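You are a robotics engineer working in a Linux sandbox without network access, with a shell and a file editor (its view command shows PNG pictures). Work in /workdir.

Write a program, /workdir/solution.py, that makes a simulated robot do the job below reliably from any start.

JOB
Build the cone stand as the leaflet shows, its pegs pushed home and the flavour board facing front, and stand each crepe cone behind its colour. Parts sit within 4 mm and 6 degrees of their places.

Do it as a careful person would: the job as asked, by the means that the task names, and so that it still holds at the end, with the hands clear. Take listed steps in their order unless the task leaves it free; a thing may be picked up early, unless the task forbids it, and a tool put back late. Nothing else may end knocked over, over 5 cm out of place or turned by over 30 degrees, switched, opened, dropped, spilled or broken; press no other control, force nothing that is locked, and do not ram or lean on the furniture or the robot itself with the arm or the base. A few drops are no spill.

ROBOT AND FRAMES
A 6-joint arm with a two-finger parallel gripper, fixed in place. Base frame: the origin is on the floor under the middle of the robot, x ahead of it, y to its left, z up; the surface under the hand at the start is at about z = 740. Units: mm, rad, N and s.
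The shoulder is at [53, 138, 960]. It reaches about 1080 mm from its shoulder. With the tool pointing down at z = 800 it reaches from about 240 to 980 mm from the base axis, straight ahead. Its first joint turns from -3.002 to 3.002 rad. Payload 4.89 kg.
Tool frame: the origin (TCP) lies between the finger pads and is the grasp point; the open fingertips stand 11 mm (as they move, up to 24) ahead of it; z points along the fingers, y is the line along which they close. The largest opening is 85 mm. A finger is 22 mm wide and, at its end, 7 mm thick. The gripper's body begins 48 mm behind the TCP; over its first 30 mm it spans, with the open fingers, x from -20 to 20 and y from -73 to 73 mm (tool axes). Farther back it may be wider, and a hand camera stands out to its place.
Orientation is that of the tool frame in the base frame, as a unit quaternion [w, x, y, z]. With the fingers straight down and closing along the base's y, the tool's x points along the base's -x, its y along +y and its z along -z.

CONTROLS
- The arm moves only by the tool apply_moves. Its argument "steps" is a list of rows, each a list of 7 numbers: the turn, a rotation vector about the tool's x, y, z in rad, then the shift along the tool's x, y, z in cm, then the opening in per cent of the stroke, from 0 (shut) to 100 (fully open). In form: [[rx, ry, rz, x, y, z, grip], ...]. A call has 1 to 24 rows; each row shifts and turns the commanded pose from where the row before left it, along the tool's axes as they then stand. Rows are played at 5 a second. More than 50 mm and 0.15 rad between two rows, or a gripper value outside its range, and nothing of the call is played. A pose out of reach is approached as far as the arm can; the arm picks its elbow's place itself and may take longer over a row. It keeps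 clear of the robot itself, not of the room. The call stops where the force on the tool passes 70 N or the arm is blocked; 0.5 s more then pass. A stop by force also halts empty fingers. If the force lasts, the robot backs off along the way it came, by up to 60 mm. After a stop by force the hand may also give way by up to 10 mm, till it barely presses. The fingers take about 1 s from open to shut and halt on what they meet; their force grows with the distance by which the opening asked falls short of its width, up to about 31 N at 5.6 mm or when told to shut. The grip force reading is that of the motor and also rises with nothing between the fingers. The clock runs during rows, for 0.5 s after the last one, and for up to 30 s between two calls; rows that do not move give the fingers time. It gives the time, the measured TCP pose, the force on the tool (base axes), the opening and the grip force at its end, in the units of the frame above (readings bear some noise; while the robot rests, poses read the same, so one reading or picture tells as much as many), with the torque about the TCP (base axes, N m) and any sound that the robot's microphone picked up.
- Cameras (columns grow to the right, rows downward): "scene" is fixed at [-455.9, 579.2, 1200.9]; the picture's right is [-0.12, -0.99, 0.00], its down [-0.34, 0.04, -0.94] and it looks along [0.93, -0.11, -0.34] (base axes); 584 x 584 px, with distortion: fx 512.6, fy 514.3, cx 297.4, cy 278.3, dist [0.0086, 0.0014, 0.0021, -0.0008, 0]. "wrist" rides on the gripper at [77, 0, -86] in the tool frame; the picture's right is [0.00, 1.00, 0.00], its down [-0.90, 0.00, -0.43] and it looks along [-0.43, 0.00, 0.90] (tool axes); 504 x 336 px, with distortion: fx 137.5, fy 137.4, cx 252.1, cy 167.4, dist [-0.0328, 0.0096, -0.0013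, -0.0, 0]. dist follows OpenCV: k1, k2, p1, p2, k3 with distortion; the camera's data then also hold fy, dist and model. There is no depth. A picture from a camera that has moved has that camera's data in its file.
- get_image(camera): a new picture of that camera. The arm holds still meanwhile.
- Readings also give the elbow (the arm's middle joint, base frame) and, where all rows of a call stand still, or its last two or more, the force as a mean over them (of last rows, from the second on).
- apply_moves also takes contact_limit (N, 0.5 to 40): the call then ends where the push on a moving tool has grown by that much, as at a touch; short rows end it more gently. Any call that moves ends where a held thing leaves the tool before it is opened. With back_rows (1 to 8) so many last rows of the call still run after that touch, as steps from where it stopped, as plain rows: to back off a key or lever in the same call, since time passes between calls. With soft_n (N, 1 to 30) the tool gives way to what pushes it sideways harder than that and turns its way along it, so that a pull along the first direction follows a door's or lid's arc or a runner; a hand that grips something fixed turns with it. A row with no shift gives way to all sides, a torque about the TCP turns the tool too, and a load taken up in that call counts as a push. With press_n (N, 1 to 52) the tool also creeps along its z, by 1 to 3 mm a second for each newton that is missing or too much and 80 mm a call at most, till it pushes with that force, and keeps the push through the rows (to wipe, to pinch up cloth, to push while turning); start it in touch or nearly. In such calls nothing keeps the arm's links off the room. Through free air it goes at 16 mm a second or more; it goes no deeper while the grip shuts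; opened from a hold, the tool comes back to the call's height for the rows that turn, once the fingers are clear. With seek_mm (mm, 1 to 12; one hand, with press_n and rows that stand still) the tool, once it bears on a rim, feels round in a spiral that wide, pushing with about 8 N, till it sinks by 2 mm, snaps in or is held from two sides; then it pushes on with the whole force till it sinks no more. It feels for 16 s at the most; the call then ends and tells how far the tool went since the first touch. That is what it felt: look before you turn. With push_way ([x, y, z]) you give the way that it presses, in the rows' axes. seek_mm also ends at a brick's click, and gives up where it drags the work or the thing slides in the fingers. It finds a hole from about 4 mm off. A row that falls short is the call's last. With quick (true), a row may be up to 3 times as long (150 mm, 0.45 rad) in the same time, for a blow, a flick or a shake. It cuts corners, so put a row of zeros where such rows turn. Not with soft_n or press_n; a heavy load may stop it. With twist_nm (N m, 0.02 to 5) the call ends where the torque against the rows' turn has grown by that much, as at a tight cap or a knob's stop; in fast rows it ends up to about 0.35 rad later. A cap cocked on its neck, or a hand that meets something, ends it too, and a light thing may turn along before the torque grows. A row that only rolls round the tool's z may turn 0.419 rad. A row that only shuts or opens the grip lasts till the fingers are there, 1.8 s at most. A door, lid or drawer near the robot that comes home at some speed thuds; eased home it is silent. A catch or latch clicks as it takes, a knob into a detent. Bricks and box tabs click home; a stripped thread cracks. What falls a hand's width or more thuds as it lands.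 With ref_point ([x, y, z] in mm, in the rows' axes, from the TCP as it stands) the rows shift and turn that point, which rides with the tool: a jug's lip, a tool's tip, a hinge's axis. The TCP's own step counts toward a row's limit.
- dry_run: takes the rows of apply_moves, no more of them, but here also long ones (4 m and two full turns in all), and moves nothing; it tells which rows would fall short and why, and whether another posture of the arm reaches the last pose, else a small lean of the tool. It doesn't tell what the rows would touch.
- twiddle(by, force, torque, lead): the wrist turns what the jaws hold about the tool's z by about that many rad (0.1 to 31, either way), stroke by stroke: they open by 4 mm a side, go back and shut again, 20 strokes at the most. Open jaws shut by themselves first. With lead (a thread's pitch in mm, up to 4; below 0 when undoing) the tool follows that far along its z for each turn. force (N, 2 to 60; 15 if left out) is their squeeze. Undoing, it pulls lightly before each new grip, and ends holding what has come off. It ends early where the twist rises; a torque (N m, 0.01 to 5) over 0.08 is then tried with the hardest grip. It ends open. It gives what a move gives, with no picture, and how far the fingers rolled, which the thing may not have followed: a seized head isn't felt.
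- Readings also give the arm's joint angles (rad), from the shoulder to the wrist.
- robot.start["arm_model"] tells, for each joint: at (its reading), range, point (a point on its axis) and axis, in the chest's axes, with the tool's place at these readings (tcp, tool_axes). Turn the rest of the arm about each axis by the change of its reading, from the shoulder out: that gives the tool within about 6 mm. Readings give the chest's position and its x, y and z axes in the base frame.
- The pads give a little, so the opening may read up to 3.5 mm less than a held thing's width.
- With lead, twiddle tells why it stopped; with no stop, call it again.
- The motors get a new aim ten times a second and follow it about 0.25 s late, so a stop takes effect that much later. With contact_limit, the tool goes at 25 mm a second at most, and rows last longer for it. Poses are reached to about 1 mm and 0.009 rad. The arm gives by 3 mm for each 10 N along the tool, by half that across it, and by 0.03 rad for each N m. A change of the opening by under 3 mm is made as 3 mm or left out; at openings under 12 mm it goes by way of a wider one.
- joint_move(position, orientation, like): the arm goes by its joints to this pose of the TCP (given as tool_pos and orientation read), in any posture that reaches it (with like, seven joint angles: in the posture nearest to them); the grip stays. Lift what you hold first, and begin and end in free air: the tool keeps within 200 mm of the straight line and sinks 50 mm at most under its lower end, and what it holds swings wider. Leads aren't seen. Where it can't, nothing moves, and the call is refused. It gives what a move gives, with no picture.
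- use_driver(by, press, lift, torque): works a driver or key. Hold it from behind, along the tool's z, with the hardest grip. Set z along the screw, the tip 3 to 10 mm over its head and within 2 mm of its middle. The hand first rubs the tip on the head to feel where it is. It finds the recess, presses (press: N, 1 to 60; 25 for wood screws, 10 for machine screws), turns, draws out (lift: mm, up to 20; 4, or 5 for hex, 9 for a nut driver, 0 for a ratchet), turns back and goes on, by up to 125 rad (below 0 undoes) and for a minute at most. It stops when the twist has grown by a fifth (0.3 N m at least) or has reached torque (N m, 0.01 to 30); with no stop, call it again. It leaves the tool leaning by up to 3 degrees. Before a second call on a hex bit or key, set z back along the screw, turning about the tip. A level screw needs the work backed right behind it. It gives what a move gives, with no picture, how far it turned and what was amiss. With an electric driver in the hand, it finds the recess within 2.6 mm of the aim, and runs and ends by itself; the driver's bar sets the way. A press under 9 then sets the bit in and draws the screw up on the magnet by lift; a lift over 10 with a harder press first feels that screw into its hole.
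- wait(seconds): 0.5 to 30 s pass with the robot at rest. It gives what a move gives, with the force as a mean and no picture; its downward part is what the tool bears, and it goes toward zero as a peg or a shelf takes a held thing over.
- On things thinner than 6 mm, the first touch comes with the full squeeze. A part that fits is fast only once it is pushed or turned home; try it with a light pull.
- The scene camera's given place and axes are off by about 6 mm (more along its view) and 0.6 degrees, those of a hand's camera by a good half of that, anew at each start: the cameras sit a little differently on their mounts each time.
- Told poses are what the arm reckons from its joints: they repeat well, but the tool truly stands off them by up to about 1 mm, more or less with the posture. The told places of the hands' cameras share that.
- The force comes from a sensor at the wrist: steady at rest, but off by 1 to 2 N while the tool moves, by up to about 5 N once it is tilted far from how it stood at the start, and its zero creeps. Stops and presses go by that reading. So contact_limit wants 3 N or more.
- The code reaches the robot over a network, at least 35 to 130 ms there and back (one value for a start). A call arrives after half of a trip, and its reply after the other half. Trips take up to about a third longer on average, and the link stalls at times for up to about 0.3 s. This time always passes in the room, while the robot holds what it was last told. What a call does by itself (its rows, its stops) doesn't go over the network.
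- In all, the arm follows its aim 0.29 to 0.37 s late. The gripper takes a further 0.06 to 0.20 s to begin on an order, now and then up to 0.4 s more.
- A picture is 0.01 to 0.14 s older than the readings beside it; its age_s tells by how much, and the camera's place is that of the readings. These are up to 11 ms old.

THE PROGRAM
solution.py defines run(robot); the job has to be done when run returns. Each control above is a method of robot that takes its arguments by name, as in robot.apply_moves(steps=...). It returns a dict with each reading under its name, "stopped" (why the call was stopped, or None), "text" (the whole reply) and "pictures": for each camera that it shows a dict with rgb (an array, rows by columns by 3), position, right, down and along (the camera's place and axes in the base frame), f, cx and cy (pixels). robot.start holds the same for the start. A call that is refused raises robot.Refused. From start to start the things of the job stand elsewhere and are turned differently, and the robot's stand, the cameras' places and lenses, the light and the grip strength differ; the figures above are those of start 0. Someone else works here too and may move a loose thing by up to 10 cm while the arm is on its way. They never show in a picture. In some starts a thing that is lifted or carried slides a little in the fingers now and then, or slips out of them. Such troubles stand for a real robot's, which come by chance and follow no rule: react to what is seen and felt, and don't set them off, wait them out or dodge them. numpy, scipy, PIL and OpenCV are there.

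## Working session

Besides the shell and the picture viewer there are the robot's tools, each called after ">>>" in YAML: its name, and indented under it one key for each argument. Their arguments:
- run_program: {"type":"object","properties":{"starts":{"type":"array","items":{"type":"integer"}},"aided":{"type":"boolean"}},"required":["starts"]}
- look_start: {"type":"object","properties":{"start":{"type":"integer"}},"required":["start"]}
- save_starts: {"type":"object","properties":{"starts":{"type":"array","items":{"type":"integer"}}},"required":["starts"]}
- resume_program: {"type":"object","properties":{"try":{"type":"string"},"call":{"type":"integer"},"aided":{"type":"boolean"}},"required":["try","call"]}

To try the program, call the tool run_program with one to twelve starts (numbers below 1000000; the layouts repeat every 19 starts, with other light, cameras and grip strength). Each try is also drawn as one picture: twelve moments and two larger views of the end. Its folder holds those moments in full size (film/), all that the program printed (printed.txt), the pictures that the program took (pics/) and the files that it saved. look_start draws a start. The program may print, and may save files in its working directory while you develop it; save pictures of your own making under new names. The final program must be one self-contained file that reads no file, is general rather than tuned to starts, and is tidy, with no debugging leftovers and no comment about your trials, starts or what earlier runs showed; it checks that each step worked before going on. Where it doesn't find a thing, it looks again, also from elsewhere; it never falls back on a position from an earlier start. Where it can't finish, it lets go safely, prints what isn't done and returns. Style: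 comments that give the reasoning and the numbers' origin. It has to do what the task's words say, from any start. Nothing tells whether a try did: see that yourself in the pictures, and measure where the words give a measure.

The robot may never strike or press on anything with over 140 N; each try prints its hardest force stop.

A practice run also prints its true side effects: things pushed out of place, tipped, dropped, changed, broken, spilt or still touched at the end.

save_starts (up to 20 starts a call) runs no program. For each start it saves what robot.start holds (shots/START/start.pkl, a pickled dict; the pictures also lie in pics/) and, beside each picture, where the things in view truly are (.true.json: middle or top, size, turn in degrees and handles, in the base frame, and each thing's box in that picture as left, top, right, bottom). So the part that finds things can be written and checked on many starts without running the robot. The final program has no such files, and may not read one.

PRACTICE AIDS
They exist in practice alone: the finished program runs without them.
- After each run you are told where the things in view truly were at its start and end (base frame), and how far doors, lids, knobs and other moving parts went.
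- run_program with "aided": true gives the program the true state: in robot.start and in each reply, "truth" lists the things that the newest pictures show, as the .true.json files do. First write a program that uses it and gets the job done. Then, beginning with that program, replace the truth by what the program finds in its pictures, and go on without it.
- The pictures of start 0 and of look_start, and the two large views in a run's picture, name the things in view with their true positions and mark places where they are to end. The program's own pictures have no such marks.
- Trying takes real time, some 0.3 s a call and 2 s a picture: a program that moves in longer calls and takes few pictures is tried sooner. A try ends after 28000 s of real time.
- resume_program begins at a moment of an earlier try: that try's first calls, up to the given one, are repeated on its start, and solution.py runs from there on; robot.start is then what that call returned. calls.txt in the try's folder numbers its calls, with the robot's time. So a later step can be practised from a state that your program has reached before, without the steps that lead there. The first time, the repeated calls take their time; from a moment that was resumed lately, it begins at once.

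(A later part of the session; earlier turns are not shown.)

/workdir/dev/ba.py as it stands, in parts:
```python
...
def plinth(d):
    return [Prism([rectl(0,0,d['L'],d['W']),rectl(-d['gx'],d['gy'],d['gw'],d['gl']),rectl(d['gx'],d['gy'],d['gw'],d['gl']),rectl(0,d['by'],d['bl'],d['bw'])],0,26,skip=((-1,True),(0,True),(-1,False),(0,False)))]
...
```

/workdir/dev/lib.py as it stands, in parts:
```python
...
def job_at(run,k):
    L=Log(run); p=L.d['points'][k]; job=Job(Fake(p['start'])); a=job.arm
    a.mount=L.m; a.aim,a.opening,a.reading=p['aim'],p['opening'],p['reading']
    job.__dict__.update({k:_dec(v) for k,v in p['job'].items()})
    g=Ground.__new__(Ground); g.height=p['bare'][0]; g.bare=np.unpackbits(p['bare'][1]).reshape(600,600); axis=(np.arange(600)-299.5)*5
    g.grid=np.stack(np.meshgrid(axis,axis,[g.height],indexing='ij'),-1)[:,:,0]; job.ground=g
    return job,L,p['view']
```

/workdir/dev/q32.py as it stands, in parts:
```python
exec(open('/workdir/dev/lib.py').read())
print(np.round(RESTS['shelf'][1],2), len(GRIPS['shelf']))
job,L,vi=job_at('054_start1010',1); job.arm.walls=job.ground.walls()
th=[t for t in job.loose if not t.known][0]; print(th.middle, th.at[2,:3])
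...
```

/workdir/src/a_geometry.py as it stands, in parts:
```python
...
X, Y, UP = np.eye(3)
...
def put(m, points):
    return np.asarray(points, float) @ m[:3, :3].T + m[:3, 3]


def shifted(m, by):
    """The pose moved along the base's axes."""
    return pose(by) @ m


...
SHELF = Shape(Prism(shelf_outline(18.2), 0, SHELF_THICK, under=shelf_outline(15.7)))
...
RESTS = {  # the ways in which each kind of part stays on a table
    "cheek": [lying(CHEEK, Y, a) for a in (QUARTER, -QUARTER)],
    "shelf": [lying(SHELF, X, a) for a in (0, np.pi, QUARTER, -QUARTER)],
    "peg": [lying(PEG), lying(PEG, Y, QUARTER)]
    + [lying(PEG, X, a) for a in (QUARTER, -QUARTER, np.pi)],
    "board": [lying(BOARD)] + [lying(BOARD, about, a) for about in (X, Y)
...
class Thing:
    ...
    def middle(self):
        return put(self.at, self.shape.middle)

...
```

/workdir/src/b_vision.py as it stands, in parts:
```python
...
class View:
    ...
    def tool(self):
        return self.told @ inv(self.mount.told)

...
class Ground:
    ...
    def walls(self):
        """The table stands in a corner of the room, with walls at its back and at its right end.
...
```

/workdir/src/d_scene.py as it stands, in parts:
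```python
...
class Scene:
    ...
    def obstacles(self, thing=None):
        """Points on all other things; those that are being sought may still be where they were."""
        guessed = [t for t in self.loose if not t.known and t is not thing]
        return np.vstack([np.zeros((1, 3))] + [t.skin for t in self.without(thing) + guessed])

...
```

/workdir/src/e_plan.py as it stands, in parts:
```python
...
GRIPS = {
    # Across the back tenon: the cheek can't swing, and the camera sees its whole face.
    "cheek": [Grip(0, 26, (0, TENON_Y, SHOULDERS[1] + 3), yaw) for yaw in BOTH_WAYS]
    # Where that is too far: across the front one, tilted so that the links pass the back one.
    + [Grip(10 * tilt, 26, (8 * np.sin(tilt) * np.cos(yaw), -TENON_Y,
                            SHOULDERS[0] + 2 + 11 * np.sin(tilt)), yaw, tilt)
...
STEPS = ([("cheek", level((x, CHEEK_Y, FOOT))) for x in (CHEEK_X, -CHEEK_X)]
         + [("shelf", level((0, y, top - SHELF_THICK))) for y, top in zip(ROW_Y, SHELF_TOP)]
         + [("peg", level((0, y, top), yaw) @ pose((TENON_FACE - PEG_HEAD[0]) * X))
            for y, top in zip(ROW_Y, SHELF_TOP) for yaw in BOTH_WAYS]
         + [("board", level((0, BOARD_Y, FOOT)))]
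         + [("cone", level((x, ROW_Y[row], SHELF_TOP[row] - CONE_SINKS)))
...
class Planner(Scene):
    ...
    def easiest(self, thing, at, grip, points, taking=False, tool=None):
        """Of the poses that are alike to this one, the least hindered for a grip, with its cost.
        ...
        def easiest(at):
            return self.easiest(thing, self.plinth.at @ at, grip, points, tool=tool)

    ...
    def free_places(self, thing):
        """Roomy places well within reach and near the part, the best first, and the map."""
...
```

```bash
cd /workdir && cat src/d_scene.py; cat src/c_arm.py | sed -n 1,40p
```

```text
# ------------------------------------------------------------------------------------ scene

MIDDLE = np.array([480., 400.])  # of the area that the arm reaches on the table
COUNTS = {"shelf": 2, "cheek": 2, "board": 1, "peg": 4, "cone": 6}
FLAVOURS = ["red", "yellow", "brown"]
# Shares of edge points that agree. Right fits reach 0.65 to 0.95 and wrong ones mostly under
# 0.5, but a shelf that is off by one hole reaches 0.7.
SEEN, SURE = .58, .8
# How far a part may turn out to sit differently in the pads: mm across, along the closing line
# and down, then rad about these. A peg is too small to be measured there, and the board shows
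# only its edge; their heights are felt instead.
PLAY = {"cheek": (4, .4, 4, .01, .04, .01), "shelf": (4, .4, 4, .002, .04, .002),
        "cone": (4, .4, 4, .05, .04, .05)}


def favourite(scores):
    """The index of the best score; the first, which stands for no change, wins a near tie."""
    return int(np.argmax(np.array(scores) - .03 * (np.arange(len(scores)) > 0)))


def groove_darkness(views, plinth):
    """How much darker than the wood behind it the board's groove is, if the plinth lies at
    about this pose. The groove is sought up to 8 mm to either side."""
    strip = np.stack(np.meshgrid(np.arange(-80, 81, 8), np.arange(-8, 25, 2) + BOARD_Y,
                                 [PLINTH_TOP]), -1)[:, :, 0]
    lights = [np.median(view.sample("tint", put(plinth, strip))[..., 2], 1) for view in views]
    return np.median([np.median(light[-5:]) - light[:9].min() for light in lights])


def taper_vote(views, shelf, others):
    """Above 0 if a shelf lies at this pose, below 0 if turned over. Its holes taper, so a ring
    between their two sizes is wood on the underside only: even in a blurred picture, its colour
    is at most a quarter of the way to the hole's there, and at least half of it on top."""
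    vote = 0.
    for view, x, (z, sense) in itertools.product(views, (-HOLE_PITCH, 0, HOLE_PITCH),
                                                 ((SHELF_THICK, 1), (0, -1))):
        eye = put(inv(shelf), view.eye) - (x, 0, z)
        if sense * eye[2] > norm(eye) / 2:
            rings = put(shelf, [np.c_[circle(x, 0, r), np.full(24, z)] for r in (13, 17, 21)])
            hole, between, wood = view.sample("rgb", rings)[:, view.shows(rings[1], others)]
            vote += sense * (norm(between - wood, 1) - .37 * norm(hole - wood, 1)).sum()
    return vote


def share_out(names, red, yellow):
    """Gives each of some things one of the names, by how red and how yellow it looks."""
    merit = np.array([{"red": red, "yellow": yellow, "brown": 0 * red}[name] for name in names])
    return [names[i] for i in linear_sum_assignment(merit.T, maximize=True)[1]]


class Scene:
    """What is known of the table, and the looks and moves that keep it up to date."""
    HIGH = 255.  # over the table: the empty hand clears the back row of cones, at 216 mm

    def __init__(self, robot):
        self.arm = Arm(robot)
        self.table = 740.
        self.plinth, self.ground = None, None
        self.loose, self.built, self.fixtures = [], [], []
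        self.holes = []  # of the tray, as the poses of the cones that stood in them
        self.held, self.grip, self.hold = None, None, None  # hold: the part's pose in the tool

    @property
    def things(self):
        return [t for t in [self.plinth] + self.built + self.loose + self.fixtures
                if t and t.known]

    def without(self, thing):
        return [t for t in self.things if t is not thing]

    def obstacles(self, thing=None):
        """Points on all other things; those that are being sought may still be where they were."""
        guessed = [t for t in self.loose if not t.known and t is not thing]
        return np.vstack([np.zeros((1, 3))] + [t.skin for t in self.without(thing) + guessed])

    def upright(self, thing):
        """Whether the part stands as the kit is laid out."""
        return (lean_of(thing.at) < .06
                and abs(thing.place[2] - self.table - KINDS[thing.name].foot) < 6)

    # ---------------------------------------------------------------------------- moving

    def gaps(self, tool, width, opening, points):
        """How far each box of the hand, and last the wrist, is from the points and the table."""
        links = self.arm.posture(tool)[3]
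        wrist = min(cdist(links, points[::4]).min(), links[:, 2].min() - self.table)
        near = points[cdist(points, tool[None, :3, 3] - 90 * tool[:3, 2])[:, 0] < 180]
        return np.r_[box_gaps(hand_boxes(width, opening), tool, near, self.table),
                     wrist - Arm.GIRTH]

    def headroom(self, way):
        """For each pose of a way, the height at which the tool is 20 mm clear of everything, and
        a held part, which may slide or swing on the way, 35 mm."""
        arm, points, cell = self.arm, self.obstacles(), 5
        heights = np.full((600, 600), self.table, np.float32)
        np.maximum.at(heights, tuple((points[:, :2].T / cell + 300).astype(int)), points[:, 2])
        heights = cv2.dilate(heights, np.ones((9, 9)))
        hand = np.vstack([hand_points(arm.width), hand_points(arm.opening)])
        ball = Arm.GIRTH * np.c_[circle(0, 0, .7, 8), -np.ones(8)]
        needed = []
        for at in way:
            part = [put(at @ self.hold, self.held.shape.skin) - 15 * UP] if self.held else []
            points = np.vstack([put(at, hand), *part, *(arm.posture(at)[3][:, None] + ball)])
            below = heights[tuple((points[:, :2].T / cell + 300).astype(int))]
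            needed.append(at[2, 3] + (below - points[:, 2]).max() + 20)
        return np.array(needed)

    def travel(self, goal):
        """Rises, crosses over what is in the way, and comes down at the goal. A part is carried
        low for as long as the way is free, so that it hasn't far to fall."""
        def at_height(at, z):
            return arm.pulled_in(shifted(at, (z - at[2, 3]) * UP))

        arm = self.arm
        far = norm((goal - arm.aim)[:2, 3])
        if far > 15 or norm(turn_of(inv(goal) @ arm.aim)) > .15:
            way = arm.way(goal, 15)
            needed = self.headroom(way)
            height = max(needed.max(), self.table + self.HIGH * (far > 200 and not self.held))
            low = max(arm.aim[2, 3], needed[0])
            free = np.argmax(needed > low) - 2
            if self.held and free > 3 and low < height - 50:
                arm.move(at_height(arm.aim, low))
                arm.move(at_height(way[free], low))
            for end in (arm.aim, goal):
                if end[2, 3] < height:
                    arm.move(at_height(end, height))
        arm.move(goal, rest=1)

    def look(self):
        view = self.arm.look()
        if self.held:
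            self.held.at = view.tool @ self.hold
        return view

    def look_from(self, goal):
        self.travel(self.arm.pulled_in(goal))
        return self.look()

    def look_around(self, place, height, radius=115.):
        """Pictures from four sides of a place, with the camera this high over the table or as
        much higher as keeps the hand 20 mm clear. It sits 77 mm beside and 86 mm over the TCP."""
        arm, points, views = self.arm, self.obstacles(), []
        if not self.held:
            arm.opening = 85.
        swing = arm.posture(down(place, 0))[0] + arm.random.uniform(-.3, .3)
        for yaw in swing + np.array([-2.3, -.77, .77, 2.3]):
            # A held part fills the picture's middle, so the place is then passed on one side.
            offset = put(level(0, yaw), (77 - radius, 120 * bool(self.held), 0))
            tool = arm.pulled_in(down((*(place + offset)[:2], self.table + height - 86), yaw))
            while self.gaps(tool, 0, 85, points).min() < 20:
                tool = arm.pulled_in(shifted(tool, 10 * UP))
            views.append(self.look_from(tool))
        return views

    def overview(self, shift=0.):
        """Pictures of the whole table from high above; a shift gives other points of view."""
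        return [self.look_from(down((r - 600 * abs(shift)) * heading(az + shift)
                                    + (self.table + 360) * UP, az + 3 * shift, tilt))
                for az, r, tilt in ((.1, 630, 0), (.47, 600, 0), (.87, 600, 0), (1.31, 640, 0),
                                    (1.22, 760, .26), (.73, 720, .26), (.26, 780, .26))]

    # ------------------------------------------------------------------------- surveying

    def survey(self):
        """Finds the parts that aren't known yet, their holders, the leaflet and the bare table.
        It looks up to three times, from other places each time."""
        views = []
        for shift in (0, .2, -.2):
            views += self.overview(shift)
            if not self.plinth:
                self.arm.mount.green = np.median([view.greenest() for view in views], 0)
                self.arm.walls = Ground(views, self.table, ()).walls()
                self.calibrate(find(KINDS["plinth"], views, self.table, MIDDLE, 620, 2))
            if self.plinth and all([self.discover(name, views) for name in COUNTS]):
                break
        if not self.plinth:
            raise Trouble("the plinth was not found")
        self.ground = Ground(views, self.table, [self.plinth] + self.loose)
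        if self.fixtures:
            return
        self.fixtures = [t for _, t in find(KINDS["leaflet"], views, self.table, MIDDLE, 620, 1)]
        self.holes = [t.at for t in self.loose if t.name == "cone"]
        for kind, name, shape in (("cheek", "rack", RACK), ("board", "holder", HOLDER),
                                  ("cone", "tray", TRAY)):
            parts = [t for t in self.loose if t.name == kind]
            if parts:
                places = np.array([t.place[:2] for t in parts])
                row = np.linalg.svd(places - places.mean(0))[2][0]
                yaw = np.arctan2(row[1], row[0]) if kind == "cone" else yaw_of(parts[0].at)
                self.fixtures.append(Thing(name, shape, level((*places.mean(0), self.table), yaw)))

    def calibrate(self, candidates):
        """Looks at the plinth in four postures, which gives the camera's true mount, the
        table's height, and the side of the plinth that has the board's groove."""
        arm = self.arm
        for _, plinth in candidates:
            swing = arm.posture(down(plinth.place, 0))[0]
            views = [self.look_from(shifted(down(plinth.place + 255 * UP, swing + turn, tilt),
                                            (50 - 280 * tilt) * heading(swing + turn)))
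                     for turn, tilt in ((-1.9, 0), (0, .3), (0, -.45), (1.9, 0))]
            # It may have been moved since the overview.
            found = find(KINDS["plinth"], views, self.table, plinth.place, 130, 1)
            plinth.at = max(turned((found[0][1] if found else plinth).at, 2),
                            key=lambda at: groove_darkness(views, at))
            calibrate(arm.mount, views, plinth)
            trace("calibration", [groove_darkness(views, at) for at in turned(plinth.at, 2)], [agreement([plinth], [view]) for view in views], plinth.place, arm.mount.error[:3, 3])
            if min(agreement([plinth], [view]) for view in views) > SURE:
                self.plinth, self.table = plinth, plinth.place[2]
                return
            arm.mount.error = np.eye(4)

    def is_taken(self, trial, thing=None):
        """Whether the table and the known things fill much of the room that a part would take
        up. Inside a thing lies what it hides from three sides."""
        skin = trial.skin
        taken = skin[:, 2] < self.table - 3
        for other in self.without(thing):
            if other.name == trial.name:
                taken |= KDTree(other.skin).query(skin)[0] < 4
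            local = put(inv(other.at), skin)
            taken |= np.all([other.shape.hides(local, 1e4 * way) for way in (X, Y, UP)], 0)
        return taken.mean() > .4

    def discover(self, name, views):
        """Adds parts of this kind that aren't known yet. Tells whether all are known now."""
        def missing():
            return COUNTS[name] - sum(t.name == name for t in self.built + self.loose)

        kind = KINDS[name]
        if missing():
            for looks, thing in find(kind, views, self.table, MIDDLE, 620, COUNTS[name] + 3, .5):
                score = fit([thing], views, self.things)
                trace("discover", name, looks / kind.least, score, thing.place)
                # Either colours or edges must be good: from so far away, a thin plate's edges
                # merge in a soft picture.
                enough = SEEN - .15 if looks > kind.least else SURE
                if missing() and score > enough and not self.is_taken(thing):
                    self.loose.append(thing)
        return not missing()

    # ------------------------------------------------------------------------- following

    def spot(self, thing, views):
        """Measures a loose part anew, and seeks it nearby if it isn't where it was."""
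        others = self.without(thing)
        best = thing.copy()
        score = fit([best], views, others, frame=level(thing.middle))
        for radius in (40, 130) if self.upright(thing) else ():
            for _, trial in find(KINDS[thing.name], views, self.table, thing.place, radius,
                                 COUNTS[thing.name] + 1):
                # A board looks alike both ways round, but is hardly turned far when it is moved.
                if thing.name == "board":
                    trial.at = min(turned(trial.at, 2), key=lambda at: thing.offset(at)[1])
                agrees = fit([trial], views, others)
                if agrees > score + .05 and not self.is_taken(trial, thing):
                    best, score = trial, agrees
            if score > SURE:
                break
        trace("MOVED" if score > SEEN and norm(best.middle - thing.middle) > 9 else "spot", thing.name, score, best.middle - thing.middle)
        if score > SEEN:
            self.put_right(thing, best.at, views)
        return score > SEEN

    def put_right(self, thing, at, views):
        """Notes where a loose part has been found. A shelf whose faces don't show is taken not
        to have turned over. If a cone stands in another place, the tray may have been moved,
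        and it is no longer sure which cone is which."""
        if thing.name == "shelf":
            at = max(at, at @ RESTS["shelf"][1], key=lambda at: (
                taper_vote(views, at, self.without(thing)), at[:3, 2] @ thing.at[:3, 2]))
            trace("FLIPPED" if at[:3, 2] @ thing.at[:3, 2] < -.5 else "face", taper_vote(views, at, self.without(thing)), at[2, 2])
        moved = norm(at[:2, 3] - thing.place[:2]) > 20
        thing.at, thing.known = at, True
        thing.sunk = KINDS[thing.name].sunk * self.upright(thing)
        if moved and thing.name == "cone" and thing.sunk:
            for other in self.loose:
                other.colour = None if other.sunk else other.colour

    def settled(self, thing):
        """The part laid down exactly, if it is nearly in one of its ways of lying on the table,
        or of standing in its holder."""
        place = (*thing.middle[:2], self.table)
        ways = [thing.copy(level(place, yaw_of(thing.at @ inv(rest))) @ rest)
                for rest in RESTS[thing.name] + [level(KINDS[thing.name].foot * UP)]
                if lean_of(thing.at @ inv(rest)) < .15]
        ways = [way for way in ways if norm(way.middle - thing.middle) < 5]
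        return min(ways, key=lambda way: norm(way.middle - thing.middle), default=None)

    def guesses(self, thing, views, centre, radius):
        """Poses in which a part is likely to be: as it was, where the hand stands it on the stand,
        as the kit is laid out, or lying like that on the stand."""
        poses = [thing.at] + [self.plinth.at @ seat for name, seat in STEPS + [("board", LEDGE)]
                              if name == thing.name]
        for floor in (0, PLINTH_TOP, *SHELF_TOP) if thing.name == "shelf" else (0,):
            poses += [t.at for _, t in find(KINDS[thing.name], views, self.table + floor, centre,
                                            radius, COUNTS[thing.name] + 1, .6 if floor else 1)]
        return [at for at in poses if abs(at[:2, 3] - centre[:2]).max() < radius]

    def locate(self, thing, views, centre, radius):
        """Finds a part that may lie in any way within a square round the centre. It has to fit
        the pictures' edges, and to fill room in which they show something new. Returns the
        share of its edges that agree and the part, or 0 and None."""
        others, trials = self.without(thing), []
        maps = [novelty(view, thing.name, others, self.ground) for view in views]
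        for at in (self.guesses(thing, views, centre, radius)
                   + seek(thing, views, maps, self.table, centre, radius)[:10]):
            trial = Thing(thing.name, thing.shape, at)
            score = fit([trial], views, others, ANY_WAY, frame=level(trial.middle))
            if thing.name == "cone":  # its x is made to point down, as in its way of lying
                trial.at = trial.at @ level(0, np.arctan2(-trial.at[2, 1], -trial.at[2, 0]))
            trials.append((score, trial))
            trial = self.settled(trial)
            if trial:
                trials.append((fit([trial], views, others, frame=level(trial.middle)) + .04, trial))
        trials = [(score, newness(trial, views, maps, others), trial) for score, trial in trials
                  if score > SEEN and not self.is_taken(trial, thing)]
        trials = sorted([t for t in trials if t[1] > .54], key=lambda t: -t[0] - t[1])
        trace("locate", thing.name, *[np.r_[s, f, t.middle, t.at[2, :3]] * (100, 100, 1, 1, 1, 1, 1, 1) for s, f, t in trials[:3]])
        return trials[0][::2] if trials else (0, None)

    def sightings(self, thing):
        """Looks for a part round the place where it was last, then all over the table. Where it
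        seems to be, it is located from close by. Yields each result, with the pictures."""
        size = np.ptp(thing.shape.skin, axis=0).max()
        last = np.r_[thing.middle[:2], self.table + 60]
        everywhere = [np.r_[MIDDLE + step, last[2]]
                      for step in itertools.product((-300, 0, 300), repeat=2)]
        for places in ([last], everywhere):
            views = self.overview() if places is everywhere else self.look_around(last, 360)
            self.see_stand(views)
            for place in sorted(places, key=lambda p: norm(p - last)):
                _, found = self.locate(thing, views, place, 170 + size / 2)
                if found:
                    close = self.look_around(found.middle,
                                             found.middle[2] - self.table + 130 + size / 2)
                    self.see_stand(close)
                    yield (*self.locate(found, close, found.middle, 30 + size * .7), close)

    def search(self, thing):
        """Finds a part that has fallen or been moved. The stand's straight edges can mimic a
        part, so a middling fit counts only if there is no good one anywhere."""
        score, found, views = 0, None, []
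        for sighting in self.sightings(thing):
            if sighting[0] > score:
                score, found, views = sighting
            if score > SURE - .05:
                break
        if not found:
            raise Trouble(f"the {thing.name} was not found")
        self.put_right(thing, found.at, views)
        if thing.name == "board":
            self.read_board(thing, views)

    def see_stand(self, views):
        """Measures the stand anew, and seeks it nearby if it has been moved."""
        frame = [self.plinth] + [t for t in self.built if t.name in ("cheek", "shelf")]
        others = [t for t in self.things if t not in frame] + [self.held] * bool(self.held)
        if min(norm(view.eye - self.plinth.place) for view in views) > 450:
            return False

        def attempt(at):
            change = at @ inv(self.plinth.at)
            group = [t.copy(change @ t.at) for t in frame]
            return fit(group, views, others, (8, 8, 1, 0, 0, .1)), group[0].at

        score, at = attempt(self.plinth.at)
        if score < SEEN:
            # The plinth looks much alike both ways round, but is hardly turned far.
            guesses = [min(turned(t.at, 2), key=lambda at: self.plinth.offset(at)[1])
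                       for _, t in find(KINDS["plinth"], views, self.table, at[:3, 3], 130, 1)]
            guesses += [at @ level((x, y, 0), yaw) for x in (-15, 0, 15) for y in (-15, 0, 15)
                        for yaw in (-.07, 0, .07)]
            score, at = max([(score, at)] + [attempt(g) for g in guesses], key=lambda a: a[0])
        change = at @ inv(self.plinth.at)
        trace("STAND" if score > SEEN and norm(at[:3, 3] - self.plinth.place) > 6 else "stand", score, (inv(self.plinth.at) @ at)[:3, 3], turn_of(change)[2])
        if score > SEEN:
            for thing in [self.plinth] + self.built:
                thing.at = change @ thing.at
        return score > SEEN

    def square(self):
        """Flat pads leave a held part no offset along, and no turn but about, the closing line."""
        across = self.hold[:3, :3] @ self.grip.tool[:3, 1]
        skew = Rotation.align_vectors([0, 1, 0], across)[0].as_rotvec()
        pads = self.grip.pads
        self.hold = pads @ pose(turn=skew) @ inv(pads) @ self.hold
        self.hold[1, 3] -= (self.hold @ self.grip.tool @ pads)[1, 3]

    def see_held(self, view):
        """Measures the part in the fingers. It may have slid down in them, or swung. Tells
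        whether it was seen."""
        thing = self.held
        if thing.name not in PLAY:
            return True
        before = self.hold  # trace
        self.square()
        # A frame between the pads, with its y along the closing line and its z downward.
        pads = view.tool @ self.grip.pads
        pads = pads @ pose(turn=np.arctan2(-pads[2, 0], -pads[2, 2]) * Y)

        def trials(slides, swings):
            between = inv(pads) @ view.tool @ self.hold
            return [thing.copy(pads @ pose(slid * UP, swung * Y) @ between)
                    for slid in slides for swung in swings]

        def best_of(trials):
            scores = [fit([t], [view], self.things, PLAY[thing.name], (3, 2, 1.5, 1.5), pads)
                      for t in trials]
            return max(scores), trials[favourite(scores)]

        score, best = best_of(trials((0, 4, 8, 12), (0, .05, -.05)))
        if score < SURE + .08:
            wider = (trials(range(-8, 40, 4), np.arange(-.3, .31, .06)) if thing.name == "cone"
                     else []) + trials((0, 5, 10, 15), np.arange(-1.6, 1.6, .04))
            other = best_of(sorted(wider, key=lambda t: -agreement([t], [view], self.things))[:8])
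            if other[0] > max(score, SEEN) + .12:
                score, best = other
                trace("SWUNG", thing.name, score)
        if score > SEEN:
            self.hold = inv(view.tool) @ best.at
        thing.at = view.tool @ self.hold
        P = self.grip.pads  # trace
        d = inv(P) @ self.hold @ inv(before) @ P  # trace
        trace("held", score, d[:3, 3], turn_of(d), (inv(P) @ self.hold @ self.grip.tool @ P)[:3, 3])
        return score > SEEN

    # --------------------------------------------------------------------------- colours

    def read_board(self, board, views):
        """Turns the board's pose so that its print is at the front and upright, and notes the
        colours. Each patch is about 50 mm wide, between 25 and 53 mm up."""
        # The blank back is even; on the front, yellow has far less blue than the others.
        board.colour, contrast = None, .2
        spots = np.array([(x, -4.6, z) for x in range(-15, 16, 5) for z in (36, 41, 46)])
        for at in turned(board.at, 2) + turned(board.at @ pose(BOARD_HEIGHT * UP, np.pi * X), 2):
            # At a grazing angle the print merges with the white edge.
            eyes = put(inv(at), [view.eye for view in views]) - board.shape.middle
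            facing = [view for view, eye in zip(views, eyes) if -eye[1] > .25 * norm(eye)]
            patches = [samples("tint", facing, put(at, spots + x * X), [board] + self.things)
                       for x in (-58, 0, 58) if facing]
            if min(map(len, patches), default=0) > 9:
                red, blue, _ = np.transpose([np.median(p, 0) for p in patches])
                trace("patches", red, blue)
                if np.ptp(blue) > contrast:
                    best, board.colour, contrast = at, share_out(FLAVOURS, red, -blue), np.ptp(blue)
        if board.colour:
            board.at = best

    def read_cones(self, cones, views):
        """Notes the cones' colours by the fruit round the cream. Against the table, only the red
        fruit is redder than 1, and only the yellow has no parts darker than -0.55."""
        fruit = np.vstack([np.c_[circle(0, 0, r), np.full(24, CONE.RIM + 1)] for r in (13, 16, 19)])
        seen = [samples("tint", views, put(cone.at, fruit), ()) for cone in cones]
        if min(map(len, seen)) < 50:
            return
        names = FLAVOURS * 2
        for other in self.built + self.loose:
            if other.name == "cone" and other not in cones and other.colour in names:
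                names.remove(other.colour)
        red = np.array([np.quantile(s[:, 0], .9) for s in seen]) - 1
        yellow = np.array([np.quantile(s[:, 2], .2) for s in seen]) + .55
        trace("fruit", red, yellow)
        for cone, colour in zip(cones, share_out(names, red, yellow)):
            cone.colour = colour


# -------------------------------------------------------------------------------------- arm

DOWN = pose(turn=(0, np.pi, 0))


def down(place, yaw, tilt=0.):
    """The tool pointing down, with the camera on the side opposite to the heading yaw. A tilt
    about the closing line swings the fingers toward that heading."""
    return level(place, yaw) @ DOWN @ pose(turn=(0, -tilt, 0))


class Arm:
    """Moves the tool to poses of the base frame, and takes the hand camera's pictures."""
    ROLL_LIMIT = 3.02  # the last joint turns 3.054 rad either way
    BEND = .3  # rad that the elbow keeps from straight, where the arm gets slow and soft
    FOLDED = 230.  # the wrist comes no nearer to the shoulder than this
    GIRTH = 62.  # radius of a ball round each housing of the wrist
    HAND = hand_points(85)

    def __init__(self, robot):
        self.robot, self.mount = robot, Mount()
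        self.reading = robot.start
        self.aim = self.at
        self.opening = 85.
        self.walls = []
        self.least_width = -np.inf  # if the fingers are closer than this, their part is gone
        self.random = np.random.default_rng(0)  # so that a repeated look is from elsewhere
        model = robot.start["arm_model"]
        points, axes = np.array(model["point"]), np.array(model["axis"])

        def between(a, b, axis):
            return norm(np.cross(b - a, axis))

        self.root = points[0] + robot.start["chest position"]
        self.offset = (points[5] - points[0]) @ axes[1]
        self.span = np.cos(self.BEND / 2) * (between(points[1], points[3], axes[1])
                                             + between(points[3], points[4], axes[1]))
        self.wrist = abs((points[6] - points[5]) @ axes[5])
```

```bash
cd /workdir && cat dev/lib.py && sed -n 40,167p src/c_arm.py && cat dev/hook.py && cat dev/res.py
```

```text
import pickle, time, glob, sys
def trace(*a): print(*a)
for f in sorted(glob.glob('/workdir/src/*.py')): exec(compile(open(f).read(),f,'exec'))
np.set_printoptions(suppress=True,precision=2,linewidth=200)
def truth_of(L):
    tr={}
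    for l in L:
        for t in l[2]['truth']: tr[t['name'],tuple(t['centre'])]=t
    return list(tr.values())
def draw(view,things,f=3,others=None,gamma=1):
    im=cv2.resize((255*(view.rgb[...,::-1]/255)**gamma).astype(np.uint8),None,fx=f,fy=f,interpolation=cv2.INTER_CUBIC)
    for t in things:
        m=match(view,t,others or things,1.5)
        if m:
            for p in view.pixels(put(t.at,m[0])): cv2.circle(im,tuple(np.round((p*f+(f-1)/2)*8).astype(int)),7,(255,0,255),-1,8,3)
    return im
SH={'plinth':PLINTH,'cheek':CHEEK,'shelf':SHELF,'peg':PEG,'board':BOARD,'cone':CONE,'rack':RACK,'holder':HOLDER,'tray':TRAY,'leaflet':LEAFLET}
class Log:
    def __init__(s,run):
        s.d=pickle.load(open(sorted(glob.glob(f'/workdir/runs/{run}*/log.pkl'),key=len)[0],'rb')); s.m=Mount(); s.m.__dict__.update(s.d['mount']); s.fits=s.d['fits']
    def view(s,i):
        p,r,_=s.d['views'][i]; v=View(p,r,s.m); v.index=i; return v
    def things(s,snap): return [Thing(n,SH[n],a,k) for n,a,k in snap]
    def of(s,i): return [f for f in s.fits if f['views']==[i]]
    def show(s,i,f=2,gamma=.7,last=2):
        v=s.view(i); fs=s.of(i)
        if not fs: return draw(v,[],f,gamma=gamma)
        th=[]
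        if any(x['frame'] is not None for x in fs) or fs[0]['end'][0][0]=='plinth':
            for x in fs: th+=s.things(x['end'])
        else: th=s.things(max(fs,key=lambda x:x['q'])['end'])
        im=draw(v,th,f,th+s.things(fs[-1]['others']),gamma); cv2.putText(im,str(i),(5,25),0,1,(0,255,255),2); return im
def sheet(ims,cols=2,name='a'):
    ims=list(ims)
    while len(ims)%cols: ims.append(ims[0]*0)
    cv2.imwrite(f'/workdir/v/{name}.png',np.vstack([np.hstack(ims[i:i+cols]) for i in range(0,len(ims),cols)]))
def crop(v,c,F=7,w=70,h=45,gamma=.6,marks=()):
    im=cv2.resize((255*(v.rgb[...,::-1]/255)**gamma).astype(np.uint8),None,fx=F,fy=F,interpolation=cv2.INTER_CUBIC)
    for P,col in marks:
        for p in v.pixels(P): cv2.circle(im,tuple(np.round(p*F+(F-1)/2).astype(int)),1,col,-1)
    u=v.pixels(np.array([c]))[0].astype(int); x=np.clip(u[0]-w,0,504-2*w); y=np.clip(u[1]-h,0,336-2*h)
    return im[y*F:(y+2*h)*F,x*F:(x+2*w)*F]
def dots(v,t,others=()):
    m=match(v,t,others,1.5); return [(put(t.at,m[0]),(255,0,255))] if m else []
class Fake:
    Refused=KeyError
    def __init__(s,start): s.start=start
def replay(run,start=None):
    """A Job whose survey has been run on a log's first pictures."""
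    L=Log(run); n=run.split('start')[1]
    job=Job(Fake(pickle.load(open(f'/workdir/shots/{int(n)%19}/start.pkl','rb'))))
    it=iter(range(999))
    def look_from(goal):
        p,r,_=L.d['views'][next(it)]; job.arm.reading=r; job.arm.aim=job.arm.at; return View(p,r,job.arm.mount)
    job.look_from=look_from
    job.survey(); return job,L
def _dec(x):
    if isinstance(x, tuple) and x and isinstance(x[0], str) and x[0] == 'T':
        t = Thing(x[1]['name'], SH[x[2]], None); t.__dict__.update(x[1]); return t
    if isinstance(x, list): return [_dec(y) for y in x]
    return x
def job_at(run,k):
    L=Log(run); p=L.d['points'][k]; job=Job(Fake(p['start'])); a=job.arm
    a.mount=L.m; a.aim,a.opening,a.reading=p['aim'],p['opening'],p['reading']
    job.__dict__.update({k:_dec(v) for k,v in p['job'].items()})
    g=Ground.__new__(Ground); g.height=p['bare'][0]; g.bare=np.unpackbits(p['bare'][1]).reshape(600,600); axis=(np.arange(600)-299.5)*5
    g.grid=np.stack(np.meshgrid(axis,axis,[g.height],indexing='ij'),-1)[:,:,0]; job.ground=g
    return job,L,p['view']
        self.wrist = abs((points[6] - points[5]) @ axes[5])
        self.hand = between(points[5], np.array(model["tcp"]), axes[5])

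    @property
    def at(self):
        return tool_pose(self.reading)

    @property
    def width(self):
        return self.reading["width"]

    @property
    def force(self):
        return np.array(self.reading["contact_force"])

    def posture(self, tool):
        """For a tool pose: the first joint's angle, the last one's, how much farther the arm
        could go if it keeps 25 mm from the walls, and the middles of the wrist's housings and
        of the forearm's end."""
        centre = tool[:3, 3] - self.hand * tool[:3, 2] - self.root
        swing = (np.arctan2(centre[1], centre[0])
                 - np.arcsin(min(self.offset / norm(centre[:2]), 1)))
        side = heading(swing + np.pi / 2)
        out = np.cross(tool[:3, 2], side)
        out /= norm(out)
        roll = np.arctan2(out @ tool[:3, 1], -out @ tool[:3, 0])
        end = centre - self.offset * side - self.wrist * out
        links = self.root + [centre, centre - self.wrist * out, end,
                             end + 80 * (UP - heading(swing))]
        hand = put(tool, self.HAND)
        spare = [far - 25 - max(max(links[:, :2] @ way) + self.GIRTH, (hand[:, :2] @ way).max())
                 for way, far in self.walls]
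        return swing, roll, min([self.span - norm(end)] + spare), links

    def can_reach(self, tool):
        _, roll, spare, links = self.posture(tool)
        return (spare > 0 and norm(links[2] - self.root) > self.FOLDED
                and abs(roll) < self.ROLL_LIMIT)

    def pulled_in(self, tool):
        """The pose, drawn toward the robot as far as is needed to reach it."""
        inward = (self.root - tool[:3, 3]) * (1, 1, 0)
        for _ in range(200):
            if self.posture(tool)[2] > 0:
                break
            tool = shifted(tool, 3 * inward / norm(inward))
        return tool

    def split(self, tool):
        """The tool's heading, counted the way the last joint can go, and its lean."""
        lean = Rotation.align_vectors(tool[:3, 2], -UP)[0]
        upright = lean.as_matrix().T @ tool[:3, :3]
        swing, roll = self.posture(tool)[:2]
        yaw = swing - roll + wrap(np.arctan2(-upright[1, 0], -upright[0, 0]) - swing + roll)
        return yaw, lean.as_rotvec()

    def way(self, goal, step):
        """Poses along the straight way to the goal. The lean is blended in the base frame, so
        the wrist goes straight too and stays in reach. Long ways start and end at half speed."""
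        (yaw, lean), (end_yaw, end_lean) = self.split(self.aim), self.split(goal)
        line = goal[:3, 3] - self.aim[:3, 3]
        n = int(max(norm(line) / step, (abs(end_yaw - yaw) + norm(end_lean - lean)) / .135)) + 1
        shares = np.r_[0, .5, np.ones(n - 1), .5] if step > 20 else np.r_[0, np.ones(n)]
        return [pose(self.aim[:3, 3] + f * line, lean + f * (end_lean - lean))
                @ down(0 * UP, yaw + f * (end_yaw - yaw)) for f in np.cumsum(shares) / n]

    def play(self, rows, **options):
        grip = float(np.clip(self.opening / .85, 0, 100))
        for i in range(0, len(rows), 24):
            steps = [[*map(float, row), grip] for row in rows[i:i + 24]]
            try:
                self.reading = self.robot.apply_moves(steps=steps, **options)
            except self.robot.Refused as refusal:
                self.aim = self.at
                raise Trouble(f"a move was refused ({refusal})") from refusal
            stopped = self.reading["stopped"] or ""
            gone = "left the tool" in stopped or self.width < self.least_width
            if gone or stopped:
                self.aim = self.at  # after a stop the robot goes on from where it stands
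                if gone:
                    raise Dropped("the part slipped out of the fingers")
                return False
        return True

    def go(self, goal, step=40., rest=0, **options):
        """Moves straight to the goal, step mm a row. Tells whether it got there unstopped."""
        way = self.way(goal, step)
        changes = [inv(last) @ at for last, at in zip(way, way[1:])] + [np.eye(4)] * rest
        there = self.play([[*turn_of(c), *c[:3, 3] / 10] for c in changes], **options)
        miss = inv(goal) @ self.at
        if not there or norm(miss[:3, 3]) > 8 or norm(turn_of(miss)) > .04:
            trace("short", miss[:3, 3], turn_of(miss), self.posture(goal)[:3], np.array(self.reading["joint angles"]), self.reading["text"][-200:].replace("\n", " ")) if there else 0
            self.aim = self.at
            return False
        # Rows are relative, so the reckoned aim is drawn toward the readings lest it drift;
        # only by a part, as a single reading may lie 0.5 mm or 0.0045 rad off the aim.
        free = norm(miss[:3, 3]) < 1.5 or not options
        self.aim = goal @ pose(.3 * free * miss[:3, 3], .3 * free * turn_of(miss))
        return True

    def move(self, goal, **options):
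        if not self.go(goal, **options):
            raise Trouble(f"a move was cut short ({self.reading['stopped']})")

    def by(self, motion, **options):
        """Moves the tool from where it stands by a motion given in the base frame."""
        self.aim = self.at
        return self.go(motion @ self.aim, **options)

    def centre(self, point, target):
        """Brings a point that rides on the tool to within 0.2 mm of the plumb line through the
        target. Steps under 1 mm are not followed, so each correction is made as a small hop."""
        for _ in range(5):
            miss = target - put(self.at, point)
            if norm(miss[:2]) < .2 and abs(miss[2]) < 1:
                break
            hop = np.array([miss + 4 * UP, 0 * UP, -4 * UP, 0 * UP]) @ self.at[:3, :3] / 10
            self.play(np.c_[0 * hop, hop])
        self.aim = self.at

    def grip(self, opening):
        self.opening = opening
        self.play([np.zeros(6)])
        return self.width

    def look(self):
        picture = self.robot.get_image(camera="wrist")["pictures"]["wrist"]
        return View(picture, self.reading, self.mount)


# ---- development hooks (not part of the final program)
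import pickle, time, traceback, base64
np.set_printoptions(suppress=True, precision=2, linewidth=200)
LOG = {'views': [], 'fits': [], 'points': [], 'text': []}
STATE = None; CALLS = [0]; JOB = []; EVENTS = []
def _f(x):
    if isinstance(x, (float, np.floating)): return '%.2f' % x if abs(x) > .1 else '%.3f' % x
    if isinstance(x, np.ndarray): return '[' + ' '.join(('%.1f' if abs(x).max() > .5 else '%.3f') % v for v in x.ravel()) + ']'
    if isinstance(x, list): return '(' + ' '.join(map(_f, x)) + ')'
    return str(x)
def trace(*a):
    line = ' '.join(map(_f, a)); LOG['text'].append(line)
    if a[0].isupper(): EVENTS.append(line[:90])
class Proxy:
    def __init__(s, r): s.r = r; s.Refused = r.Refused; s.start = STATE['start'] if STATE else r.start
    def __getattr__(s, n):
        def f(**k):
            CALLS[0] += 1; r = getattr(s.r, n)(**k)
            for l in r['text'].split('\n'):
                if any(w in l for w in ('sound', 'click', 'thud')): trace('heard', l[:100])
            if r.get('stopped') and 'contact_limit' not in k: trace('stopped', r['stopped'][:100])
            return r
        return f
_look, _fit, _run = Arm.look, fit, run
_SH = {'plinth': PLINTH, 'cheek': CHEEK, 'shelf': SHELF, 'peg': PEG, 'board': BOARD, 'cone': CONE, 'rack': RACK, 'holder': HOLDER, 'tray': TRAY, 'leaflet': LEAFLET}
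def _snap(ts): return [(t.name, t.at.copy(), t.sunk) for t in ts if t is not None]
def _plain(r): return {k: x for k, x in r.items() if k not in ('truth', 'pictures')}
def _enc(x):
    if isinstance(x, Thing): return ('T', {k: v for k, v in x.__dict__.items() if k != 'shape'}, [k for k, v in _SH.items() if v is x.shape][0])
    if isinstance(x, list): return [_enc(y) for y in x]
    return None if isinstance(x, Grip) else x
def _dec(x):
    if isinstance(x, tuple) and x and isinstance(x[0], str) and x[0] == 'T':
        t = Thing(x[1]['name'], _SH[x[2] if len(x) > 2 else x[1]['name']], None); t.__dict__.update(x[1]); return t
    if isinstance(x, list): return [_dec(y) for y in x]
    return x
def ground_of(p):
    g = Ground.__new__(Ground); g.height = p['bare'][0]; g.bare = np.unpackbits(p['bare'][1]).reshape(600, 600); axis = (np.arange(600) - 299.5) * 5
    g.grid = np.stack(np.meshgrid(axis, axis, [g.height], indexing='ij'), -1)[:, :, 0]; return g
def checkpoint(job, tag):
    a = job.arm
    LOG['points'].append(dict(tag=tag, call=CALLS[0], view=len(LOG['views']), start=_plain(a.robot.start), mount=dict(a.mount.__dict__), aim=a.aim, opening=a.opening, reading=_plain(a.reading),
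                              job={k: _enc(v) for k, v in job.__dict__.items() if k not in ('arm', '_again', 'ground', 'layovers')}, bare=job.ground and (job.ground.height, np.packbits(job.ground.bare))))
    trace('== point', len(LOG['points']) - 1, tag, 'call', CALLS[0], 't', a.reading['time_s'])
_survey, _do, _init, _search = Job.survey, Job.attempt, Job.__init__, Job.search
def __init__(self, robot):
    _init(self, robot); JOB.append(self)
    if STATE:
        a = self.arm; a.mount.__dict__.update(STATE['mount']); a.aim, a.opening, a.reading = STATE['aim'], STATE['opening'], STATE['reading']
        self.__dict__.update({k: _dec(v) for k, v in STATE['job'].items()}); CALLS[0] = STATE['call']; self.ground = ground_of(STATE)
def survey(self, *a):
    if not STATE or hasattr(self, '_again'): _survey(self, *a)
    self._again = 1
def do(self, step):
    checkpoint(self, STEPS[step][0]); return _do(self, step)
def search(self, thing):
    trace('searching', thing.name, thing.middle); _search(self, thing)
    T = [t for t in LOG['views'][-1][2] or [] if thing.name in t['name'] and (thing.name != 'cone' or 'crepe' in t['name'])]
    if T: t = min(T, key=lambda t: norm(thing.middle - t['centre'])); trace('found', thing.middle, thing.at[2, :3], 'truth', t['centre'], t['tilt'])
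Job.__init__, Job.survey, Job.attempt, Job.search = __init__, survey, do, search
def look(self):
    r = self.robot.get_image(camera='wrist')
    v = View(r['pictures']['wrist'], self.reading, self.mount); v.index = len(LOG['views'])
    LOG['views'].append((r['pictures']['wrist'], _plain(self.reading), r.get('truth')))
    LOG['mount'] = self.mount
    trace('#%d' % v.index)
    return v
Arm.look = look
def fit(group, views, others=(), leeway=ON_TABLE, reaches=COARSE, frame=None):
    a = _snap(group); q = _fit(group, views, others, leeway, reaches, frame)
    LOG['fits'].append(dict(views=[v.index for v in views], start=a, end=_snap(group), others=_snap(others), leeway=leeway, reaches=reaches, frame=frame, q=q))
    return q
def run(robot):
    t0 = time.process_time()
    try: _run(Proxy(robot))
    except Exception: trace('crash', traceback.format_exc()); print(traceback.format_exc()[-300:])
    finally:
        if JOB and JOB[0].plinth: checkpoint(JOB[0], 'end')
        if 'mount' in LOG: LOG['mount'] = dict(LOG['mount'].__dict__)
        pickle.dump(LOG, open('log.pkl', 'wb'))
        open('trace.txt', 'w').write(''.join(l + (' ' if l[0] == '#' else '\n') for l in LOG['text']))
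        print('built', len(JOB[0].built), 'cpu %.0f' % (time.process_time() - t0), verdict() if LOG['views'] else '', '|'.join(EVENTS)[:500])
Arm.torque = property(lambda s: np.array(s.reading['torque']))
_poke = Job.poke
def poke(self, at, limit=4):
    arm = self.arm; torque, z = arm.torque, arm.at[2, 3]; free = _poke(self, at, limit)
    trace("poke", free, arm.at[2, 3] - z, arm.force, arm.torque - torque); return free
Job.poke = poke
def verdict():
    T = max([v[2] or [] for v in LOG['views'][-4:]], key=len)
    for v in LOG['views'][-4:]: T = T + [t for t in v[2] or [] if all(norm(np.subtract(t['centre'], u['centre'])) > 5 or t['name'] != u['name'] for u in T)]
    P = [t for t in T if 'plinth' in t['name']]
    if not P: return 'no truth'
    P = level(np.subtract(P[0]['centre'], 13 * UP), np.radians(P[0]['yaw'])); out = []
    for name, seat in STEPS:
        C = [t for t in T if (name if name != 'cone' else 'crepe') in t['name']]
        mid = put(P @ seat, _SH[name].middle)
        if C:
            t = min(C, key=lambda t: norm(mid - t['centre'])); out.append((name, norm(mid - t['centre']), t['tilt'], t['name'].split()[0][0]))
    return 'seen %d worst %s tilt %d %s' % (len(out), ' '.join('%s %.1f' % (n, max([o[1] for o in out if o[0] == n], default=-1)) for n in COUNTS), max(o[2] for o in out), ''.join(o[3] for o in out if o[0] == 'cone'))
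import pickle,glob,sys,base64
f=glob.glob(f'/workdir/runs/{sys.argv[1]}*/log.pkl')[0]
p=pickle.load(open(f,'rb'))['points'][int(sys.argv[2])]
open('/workdir/dev/state.py','w').write('\nSTATE = pickle.loads(base64.b64decode(%r))\n'%base64.b64encode(pickle.dumps(p)))
print(f.split('/')[-2],'call',p['call'],p['tag'])
```

```bash
cd /workdir && cat > dev/q33.py <<'EOF'
exec(open('/workdir/dev/lib.py').read())
job,L,vi=job_at('054_start1010',1); job.arm.walls=job.ground.walls()
th=[t for t in job.loose if not t.known][0]; print(th.middle, th.at[2,:3], job.plinth.place)
th.at=th.at@RESTS['shelf'][1] if th.at[2,2]>0 else th.at; th.at=shifted(th.at,(746-th.middle[2])*UP); th.known=True
seat=STEPS[2][1]; points=job.obstacles(th); grips=GRIPS['shelf']
places,room=job.free_places(th); print(np.round(places[:8]))
stops=job.stops(th)
G=[i for i,g in enumerate(grips) if g.width<50 and abs(g.tool[2,2])<.8]
for i in G: print(i,np.round(grips[i].tool[:3,2],2),np.round(grips[i].tool[:3,0],2),np.round(grips[i].tool[:3,3]))
for at in stops:
    print(np.round(put(at,SHELF.middle)),np.round(at[:3,2],1),[int(min(job.easiest(th,at,grips[i],points,True)[0],999)) for i in G], min(job.easiest(th,at,g,points,True)[0] for g in grips if g.final))
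EOF
python3 dev/q33.py
```

```text
[287.5  357.66 746.5 ] [-0. -0.  1.] [518.89 367.74 739.94]
[[138. 662. 740.]
 [272. 378. 740.]
 [328. 318. 740.]
 [212. 432. 740.]
 [ 22. 608. 740.]
 [232. 598. 740.]
 [138. 472. 740.]
 [728. -48. 740.]]
83 [ 0.    0.71 -0.71] [-0.   -0.71 -0.71] [-34.  -8.  26.]
84 [-0.   -0.71 -0.71] [-0.   -0.71  0.71] [-34.   8.  26.]
88 [ 0.   -0.71 -0.71] [-0.    0.71 -0.71] [-34.   8.  26.]
89 [-0.    0.71 -0.71] [-0.    0.71  0.71] [-34.  -8.  26.]
93 [ 0.    0.71 -0.71] [-0.   -0.71 -0.71] [34. -8. 26.]
94 [-0.   -0.71 -0.71] [-0.   -0.71  0.71] [34.  8. 26.]
98 [ 0.   -0.71 -0.71] [-0.    0.71 -0.71] [34.  8. 26.]
99 [-0.    0.71 -0.71] [-0.    0.71  0.71] [34. -8. 26.]
103 [ 0.   -0.71  0.71] [-0.    0.71  0.71] [-34.   8. -14.]
104 [-0.    0.71  0.71] [-0.    0.71 -0.71] [-34.  -8. -14.]
108 [0.   0.71 0.71] [-0.   -0.71  0.71] [-34.  -8. -14.]
109 [-0.   -0.71  0.71] [-0.   -0.71 -0.71] [-34.   8. -14.]
113 [ 0.   -0.71  0.71] [-0.    0.71  0.71] [ 34.   8. -14.]
114 [-0.    0.71  0.71] [-0.    0.71 -0.71] [ 34.  -8. -14.]
118 [0.   0.71 0.71] [-0.   -0.71  0.71] [ 34.  -8. -14.]
119 [-0.   -0.71  0.71] [-0.   -0.71 -0.71] [ 34.   8. -14.]
[138. 662. 770.] [-0.7  0.8  0. ] [4, 4, 4, 4, 4, 4, 4, 4, 999, 4, 4, 999, 4, 999, 999, 4] inf
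[138. 662. 770.] [ 0.7 -0.8  0. ] [999, 4, 4, 999, 4, 999, 999, 4, 4, 4, 4, 4, 4, 4, 4, 4] inf
[138. 662. 770.] [-1.   0.1  0. ] [4, 4, 4, 4, 4, 4, 4, 4, 999, 4, 4, 999, 4, 999, 999, 4] inf
[138. 662. 770.] [ 1.  -0.1  0. ] [999, 4, 4, 999, 4, 999, 999, 4, 4, 4, 4, 4, 4, 4, 4, 4] inf
[138. 662. 770.] [ 0.7 -0.8  0. ] [999, 4, 4, 999, 4, 999, 999, 4, 4, 4, 4, 4, 4, 4, 4, 4] inf
[138. 662. 770.] [-0.7  0.8  0. ] [4, 4, 4, 4, 4, 4, 4, 4, 999, 4, 4, 999, 4, 999, 999, 4] inf
[138. 662. 770.] [ 1.  -0.1  0. ] [999, 4, 4, 999, 4, 999, 999, 4, 4, 4, 4, 4, 4, 4, 4, 4] inf
[138. 662. 770.] [-1.   0.1  0. ] [4, 4, 4, 4, 4, 4, 4, 4, 999, 4, 4, 999, 4, 999, 999, 4] inf
[272. 378. 770.] [0.8 0.7 0. ] [4, 999, 999, 999, 999, 999, 4, 999, 999, 999, 999, 999, 999, 999, 999, 999] inf
[272. 378. 770.] [-0.8 -0.7  0. ] [999, 999, 999, 999, 999, 999, 999, 999, 4, 999, 999, 999, 999, 999, 4, 999] inf
[272. 378. 770.] [-0.8 -0.7  0. ] [999, 999, 999, 999, 999, 999, 999, 999, 4, 999, 999, 999, 999, 999, 4, 999] inf
[272. 378. 770.] [0.8 0.7 0. ] [4, 999, 999, 999, 999, 999, 4, 999, 999, 999, 999, 999, 999, 999, 999, 999] inf
```

```bash
cd /workdir && grep -n "class Ground" -A62 src/b_vision.py; grep -n "free_places\|\.room(" src/*.py; cat dev/ex12.py
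```

```text
421:class Ground:
422-    """A map of the table that tells where nothing stands but parts of the job."""
423-    CELL, HALF = 5., 300
424-
425-    def __init__(self, views, height, parts):
426-        self.height = height
427-        axis = (np.arange(2 * self.HALF) - self.HALF + .5) * self.CELL
428-        self.grid = np.stack(np.meshgrid(axis, axis, [height], indexing="ij"), -1)[:, :, 0]
429-        green = np.max([v.sample("green", self.grid) * v.sample("free", self.grid)
430-                        for v in views], 0)
431-        self.bare = cv2.morphologyEx(np.uint8(green > .5) | self.covered(parts, 5),
432-                                     cv2.MORPH_OPEN, np.ones((3, 3)))
433-
434-    def cells(self, points):
435-        cells = (points[..., :2] / self.CELL + self.HALF).clip(0, 2 * self.HALF - 1).astype(int)
436-        return cells[..., 0], cells[..., 1]
437-
438-    def covered(self, things, margin):
439-        mask = np.zeros(self.grid.shape[:2], np.uint8)
440-        for thing in things:
441-            cv2.fillConvexPoly(mask, cv2.convexHull(np.int32(self.cells(thing.skin)).T[:, ::-1]
442-                                                    .copy()), 1)
443-        return cv2.dilate(mask, np.ones((margin, margin)))
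444-
445-    def walls(self):
446-        """The table stands in a corner of the room, with walls at its back and at its right end.
447-        Gives those two edges, each as its outward normal and its distance from the base axis."""
448-        _, labels, sizes, _ = cv2.connectedComponentsWithStats(self.bare)
449-        top = self.grid[(self.bare > 0) & (sizes[labels, cv2.CC_STAT_AREA] > 1000)]
450-        corners = cv2.boxPoints(cv2.minAreaRect(np.float32(top[:, :2])))
451-        sides = (corners + np.roll(corners, 1, 0)) / 2
452-        normals = sides - corners.mean(0)
453-        normals /= norm(normals, 1)[:, None]
454-        return [(normal, normal @ side) for normal, side in zip(normals, sides) if normal[0] > 0]
455-
456-    def room(self, things):
457-        """For each cell, its distance from the table's edge and from all that stands on it."""
458-        free = self.bare * (1 - self.covered(things, 1))
459-        return self.CELL * cv2.distanceTransform(free, cv2.DIST_L2, 5)
460-
461-
462-MATERIALS = {"plinth": "walnut", "cheek": "wood", "shelf": "wood", "peg": "blue",
463-             "board": "white", "rack": "wood", "holder": "wood", "tray": "white"}
464-
465-
466-def novelty(view, name, things, ground):
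467-    """For each pixel, how likely a part of this kind lies along its ray: 1 where the bare table
468-    should be seen and isn't, 0 where it is seen, and a half where nothing can be told."""
469-    layers, rays = view.colours(), view.rays()
470-    reach = (view.eye[2] - ground.height) / (-rays[..., 2:]).clip(.05)
471-    likely = .5 + .5 * view.widened(ground.bare[ground.cells(view.eye + reach * rays)])
472-    for thing in sorted(things, key=lambda t: t.middle[2]):
473-        uv = view.pixels(thing.skin)
474-        uv = uv[uv[:, 0] != -99]
475-        if len(uv):
476-            mask = cv2.fillConvexPoly(np.zeros(likely.shape, np.uint8),
477-                                      cv2.convexHull(np.int32(uv.round())), 1)
478-            mask = cv2.dilate(mask, np.ones((3, 3))) > 0
479-            # On a known thing, only a colour other than its own is news.
480-            own = layers[MATERIALS[thing.name]][mask] if thing.name in MATERIALS else 1
481-            likely[mask] = .9 - .4 * own
482-    fits = .5 + .5 * layers[MATERIALS[name]] if name in MATERIALS else 1
483-    likely = (1 - layers["green"]) * (.5 + (likely - .5) * (2 * fits - 1))
src/e_plan.py:189:    def free_places(self, thing):
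src/e_plan.py:192:        room = ground.room(self.without(thing))
src/e_plan.py:204:        places, room = self.free_places(thing)
src/e_plan.py:263:        points, room = self.obstacles(shelf), self.ground.room(self.without(shelf))
src/e_plan.py:292:        return shifted(thing.at, self.free_places(thing)[0][0] - (*thing.middle[:2], lowest))

# ---- experiment: parts are let fall on purpose, to try the recovery
ODDS = {'peg': .8, 'shelf': .6}; UNTIL = 4
_play, _take, _hover, _open = Arm.play, Job.take, Job.hover, Job.open_steps
EX = dict(rng=None, left=None, done=set())
def take(self, thing, seat):
    if EX['rng'] is None: EX['rng'] = np.random.default_rng(int(abs(self.arm.robot.start['pictures']['scene']['position'][0]) * 1000) + SEED)
    step = self.open_steps()[0]; EX['left'] = None
    if step not in EX['done']:
        EX['done'].add(step)
        if EX['rng'].random() < ODDS.get(thing.name, 0): EX['left'] = int(EX['rng'].integers(2, 34))
    _take(self, thing, seat)
def play(self, rows, **options):
    job = JOB[0]
    if job.held and EX['left'] is not None and 'contact_limit' not in options:
        if len(rows) <= EX['left']: EX['left'] -= len(rows)
        else:
            k, EX['left'] = EX['left'], None
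            if k > 20: _play(self, rows[:k - 3]); rows, k = rows[k - 3:], 3
            g = self.opening / .85; wide = (self.width + 10) / .85
            steps = [[*map(float, r), g if i < k else wide] for i, r in enumerate(rows[:k + 2])] + [[0] * 6 + [wide]] * 2
            self.robot.apply_moves(steps=steps)
            self.reading = self.robot.apply_moves(steps=[[0] * 6 + [g]]); self.aim = self.at
            raise Dropped('let fall')
    return _play(self, rows, **options)
def hover(self, seat, offset):
    _hover(self, seat, offset); EX['left'] = None
Arm.play, Job.take, Job.hover = play, take, hover
Job.open_steps = lambda self: [s for s in _open(self) if s < UNTIL]
SEED = 0
```

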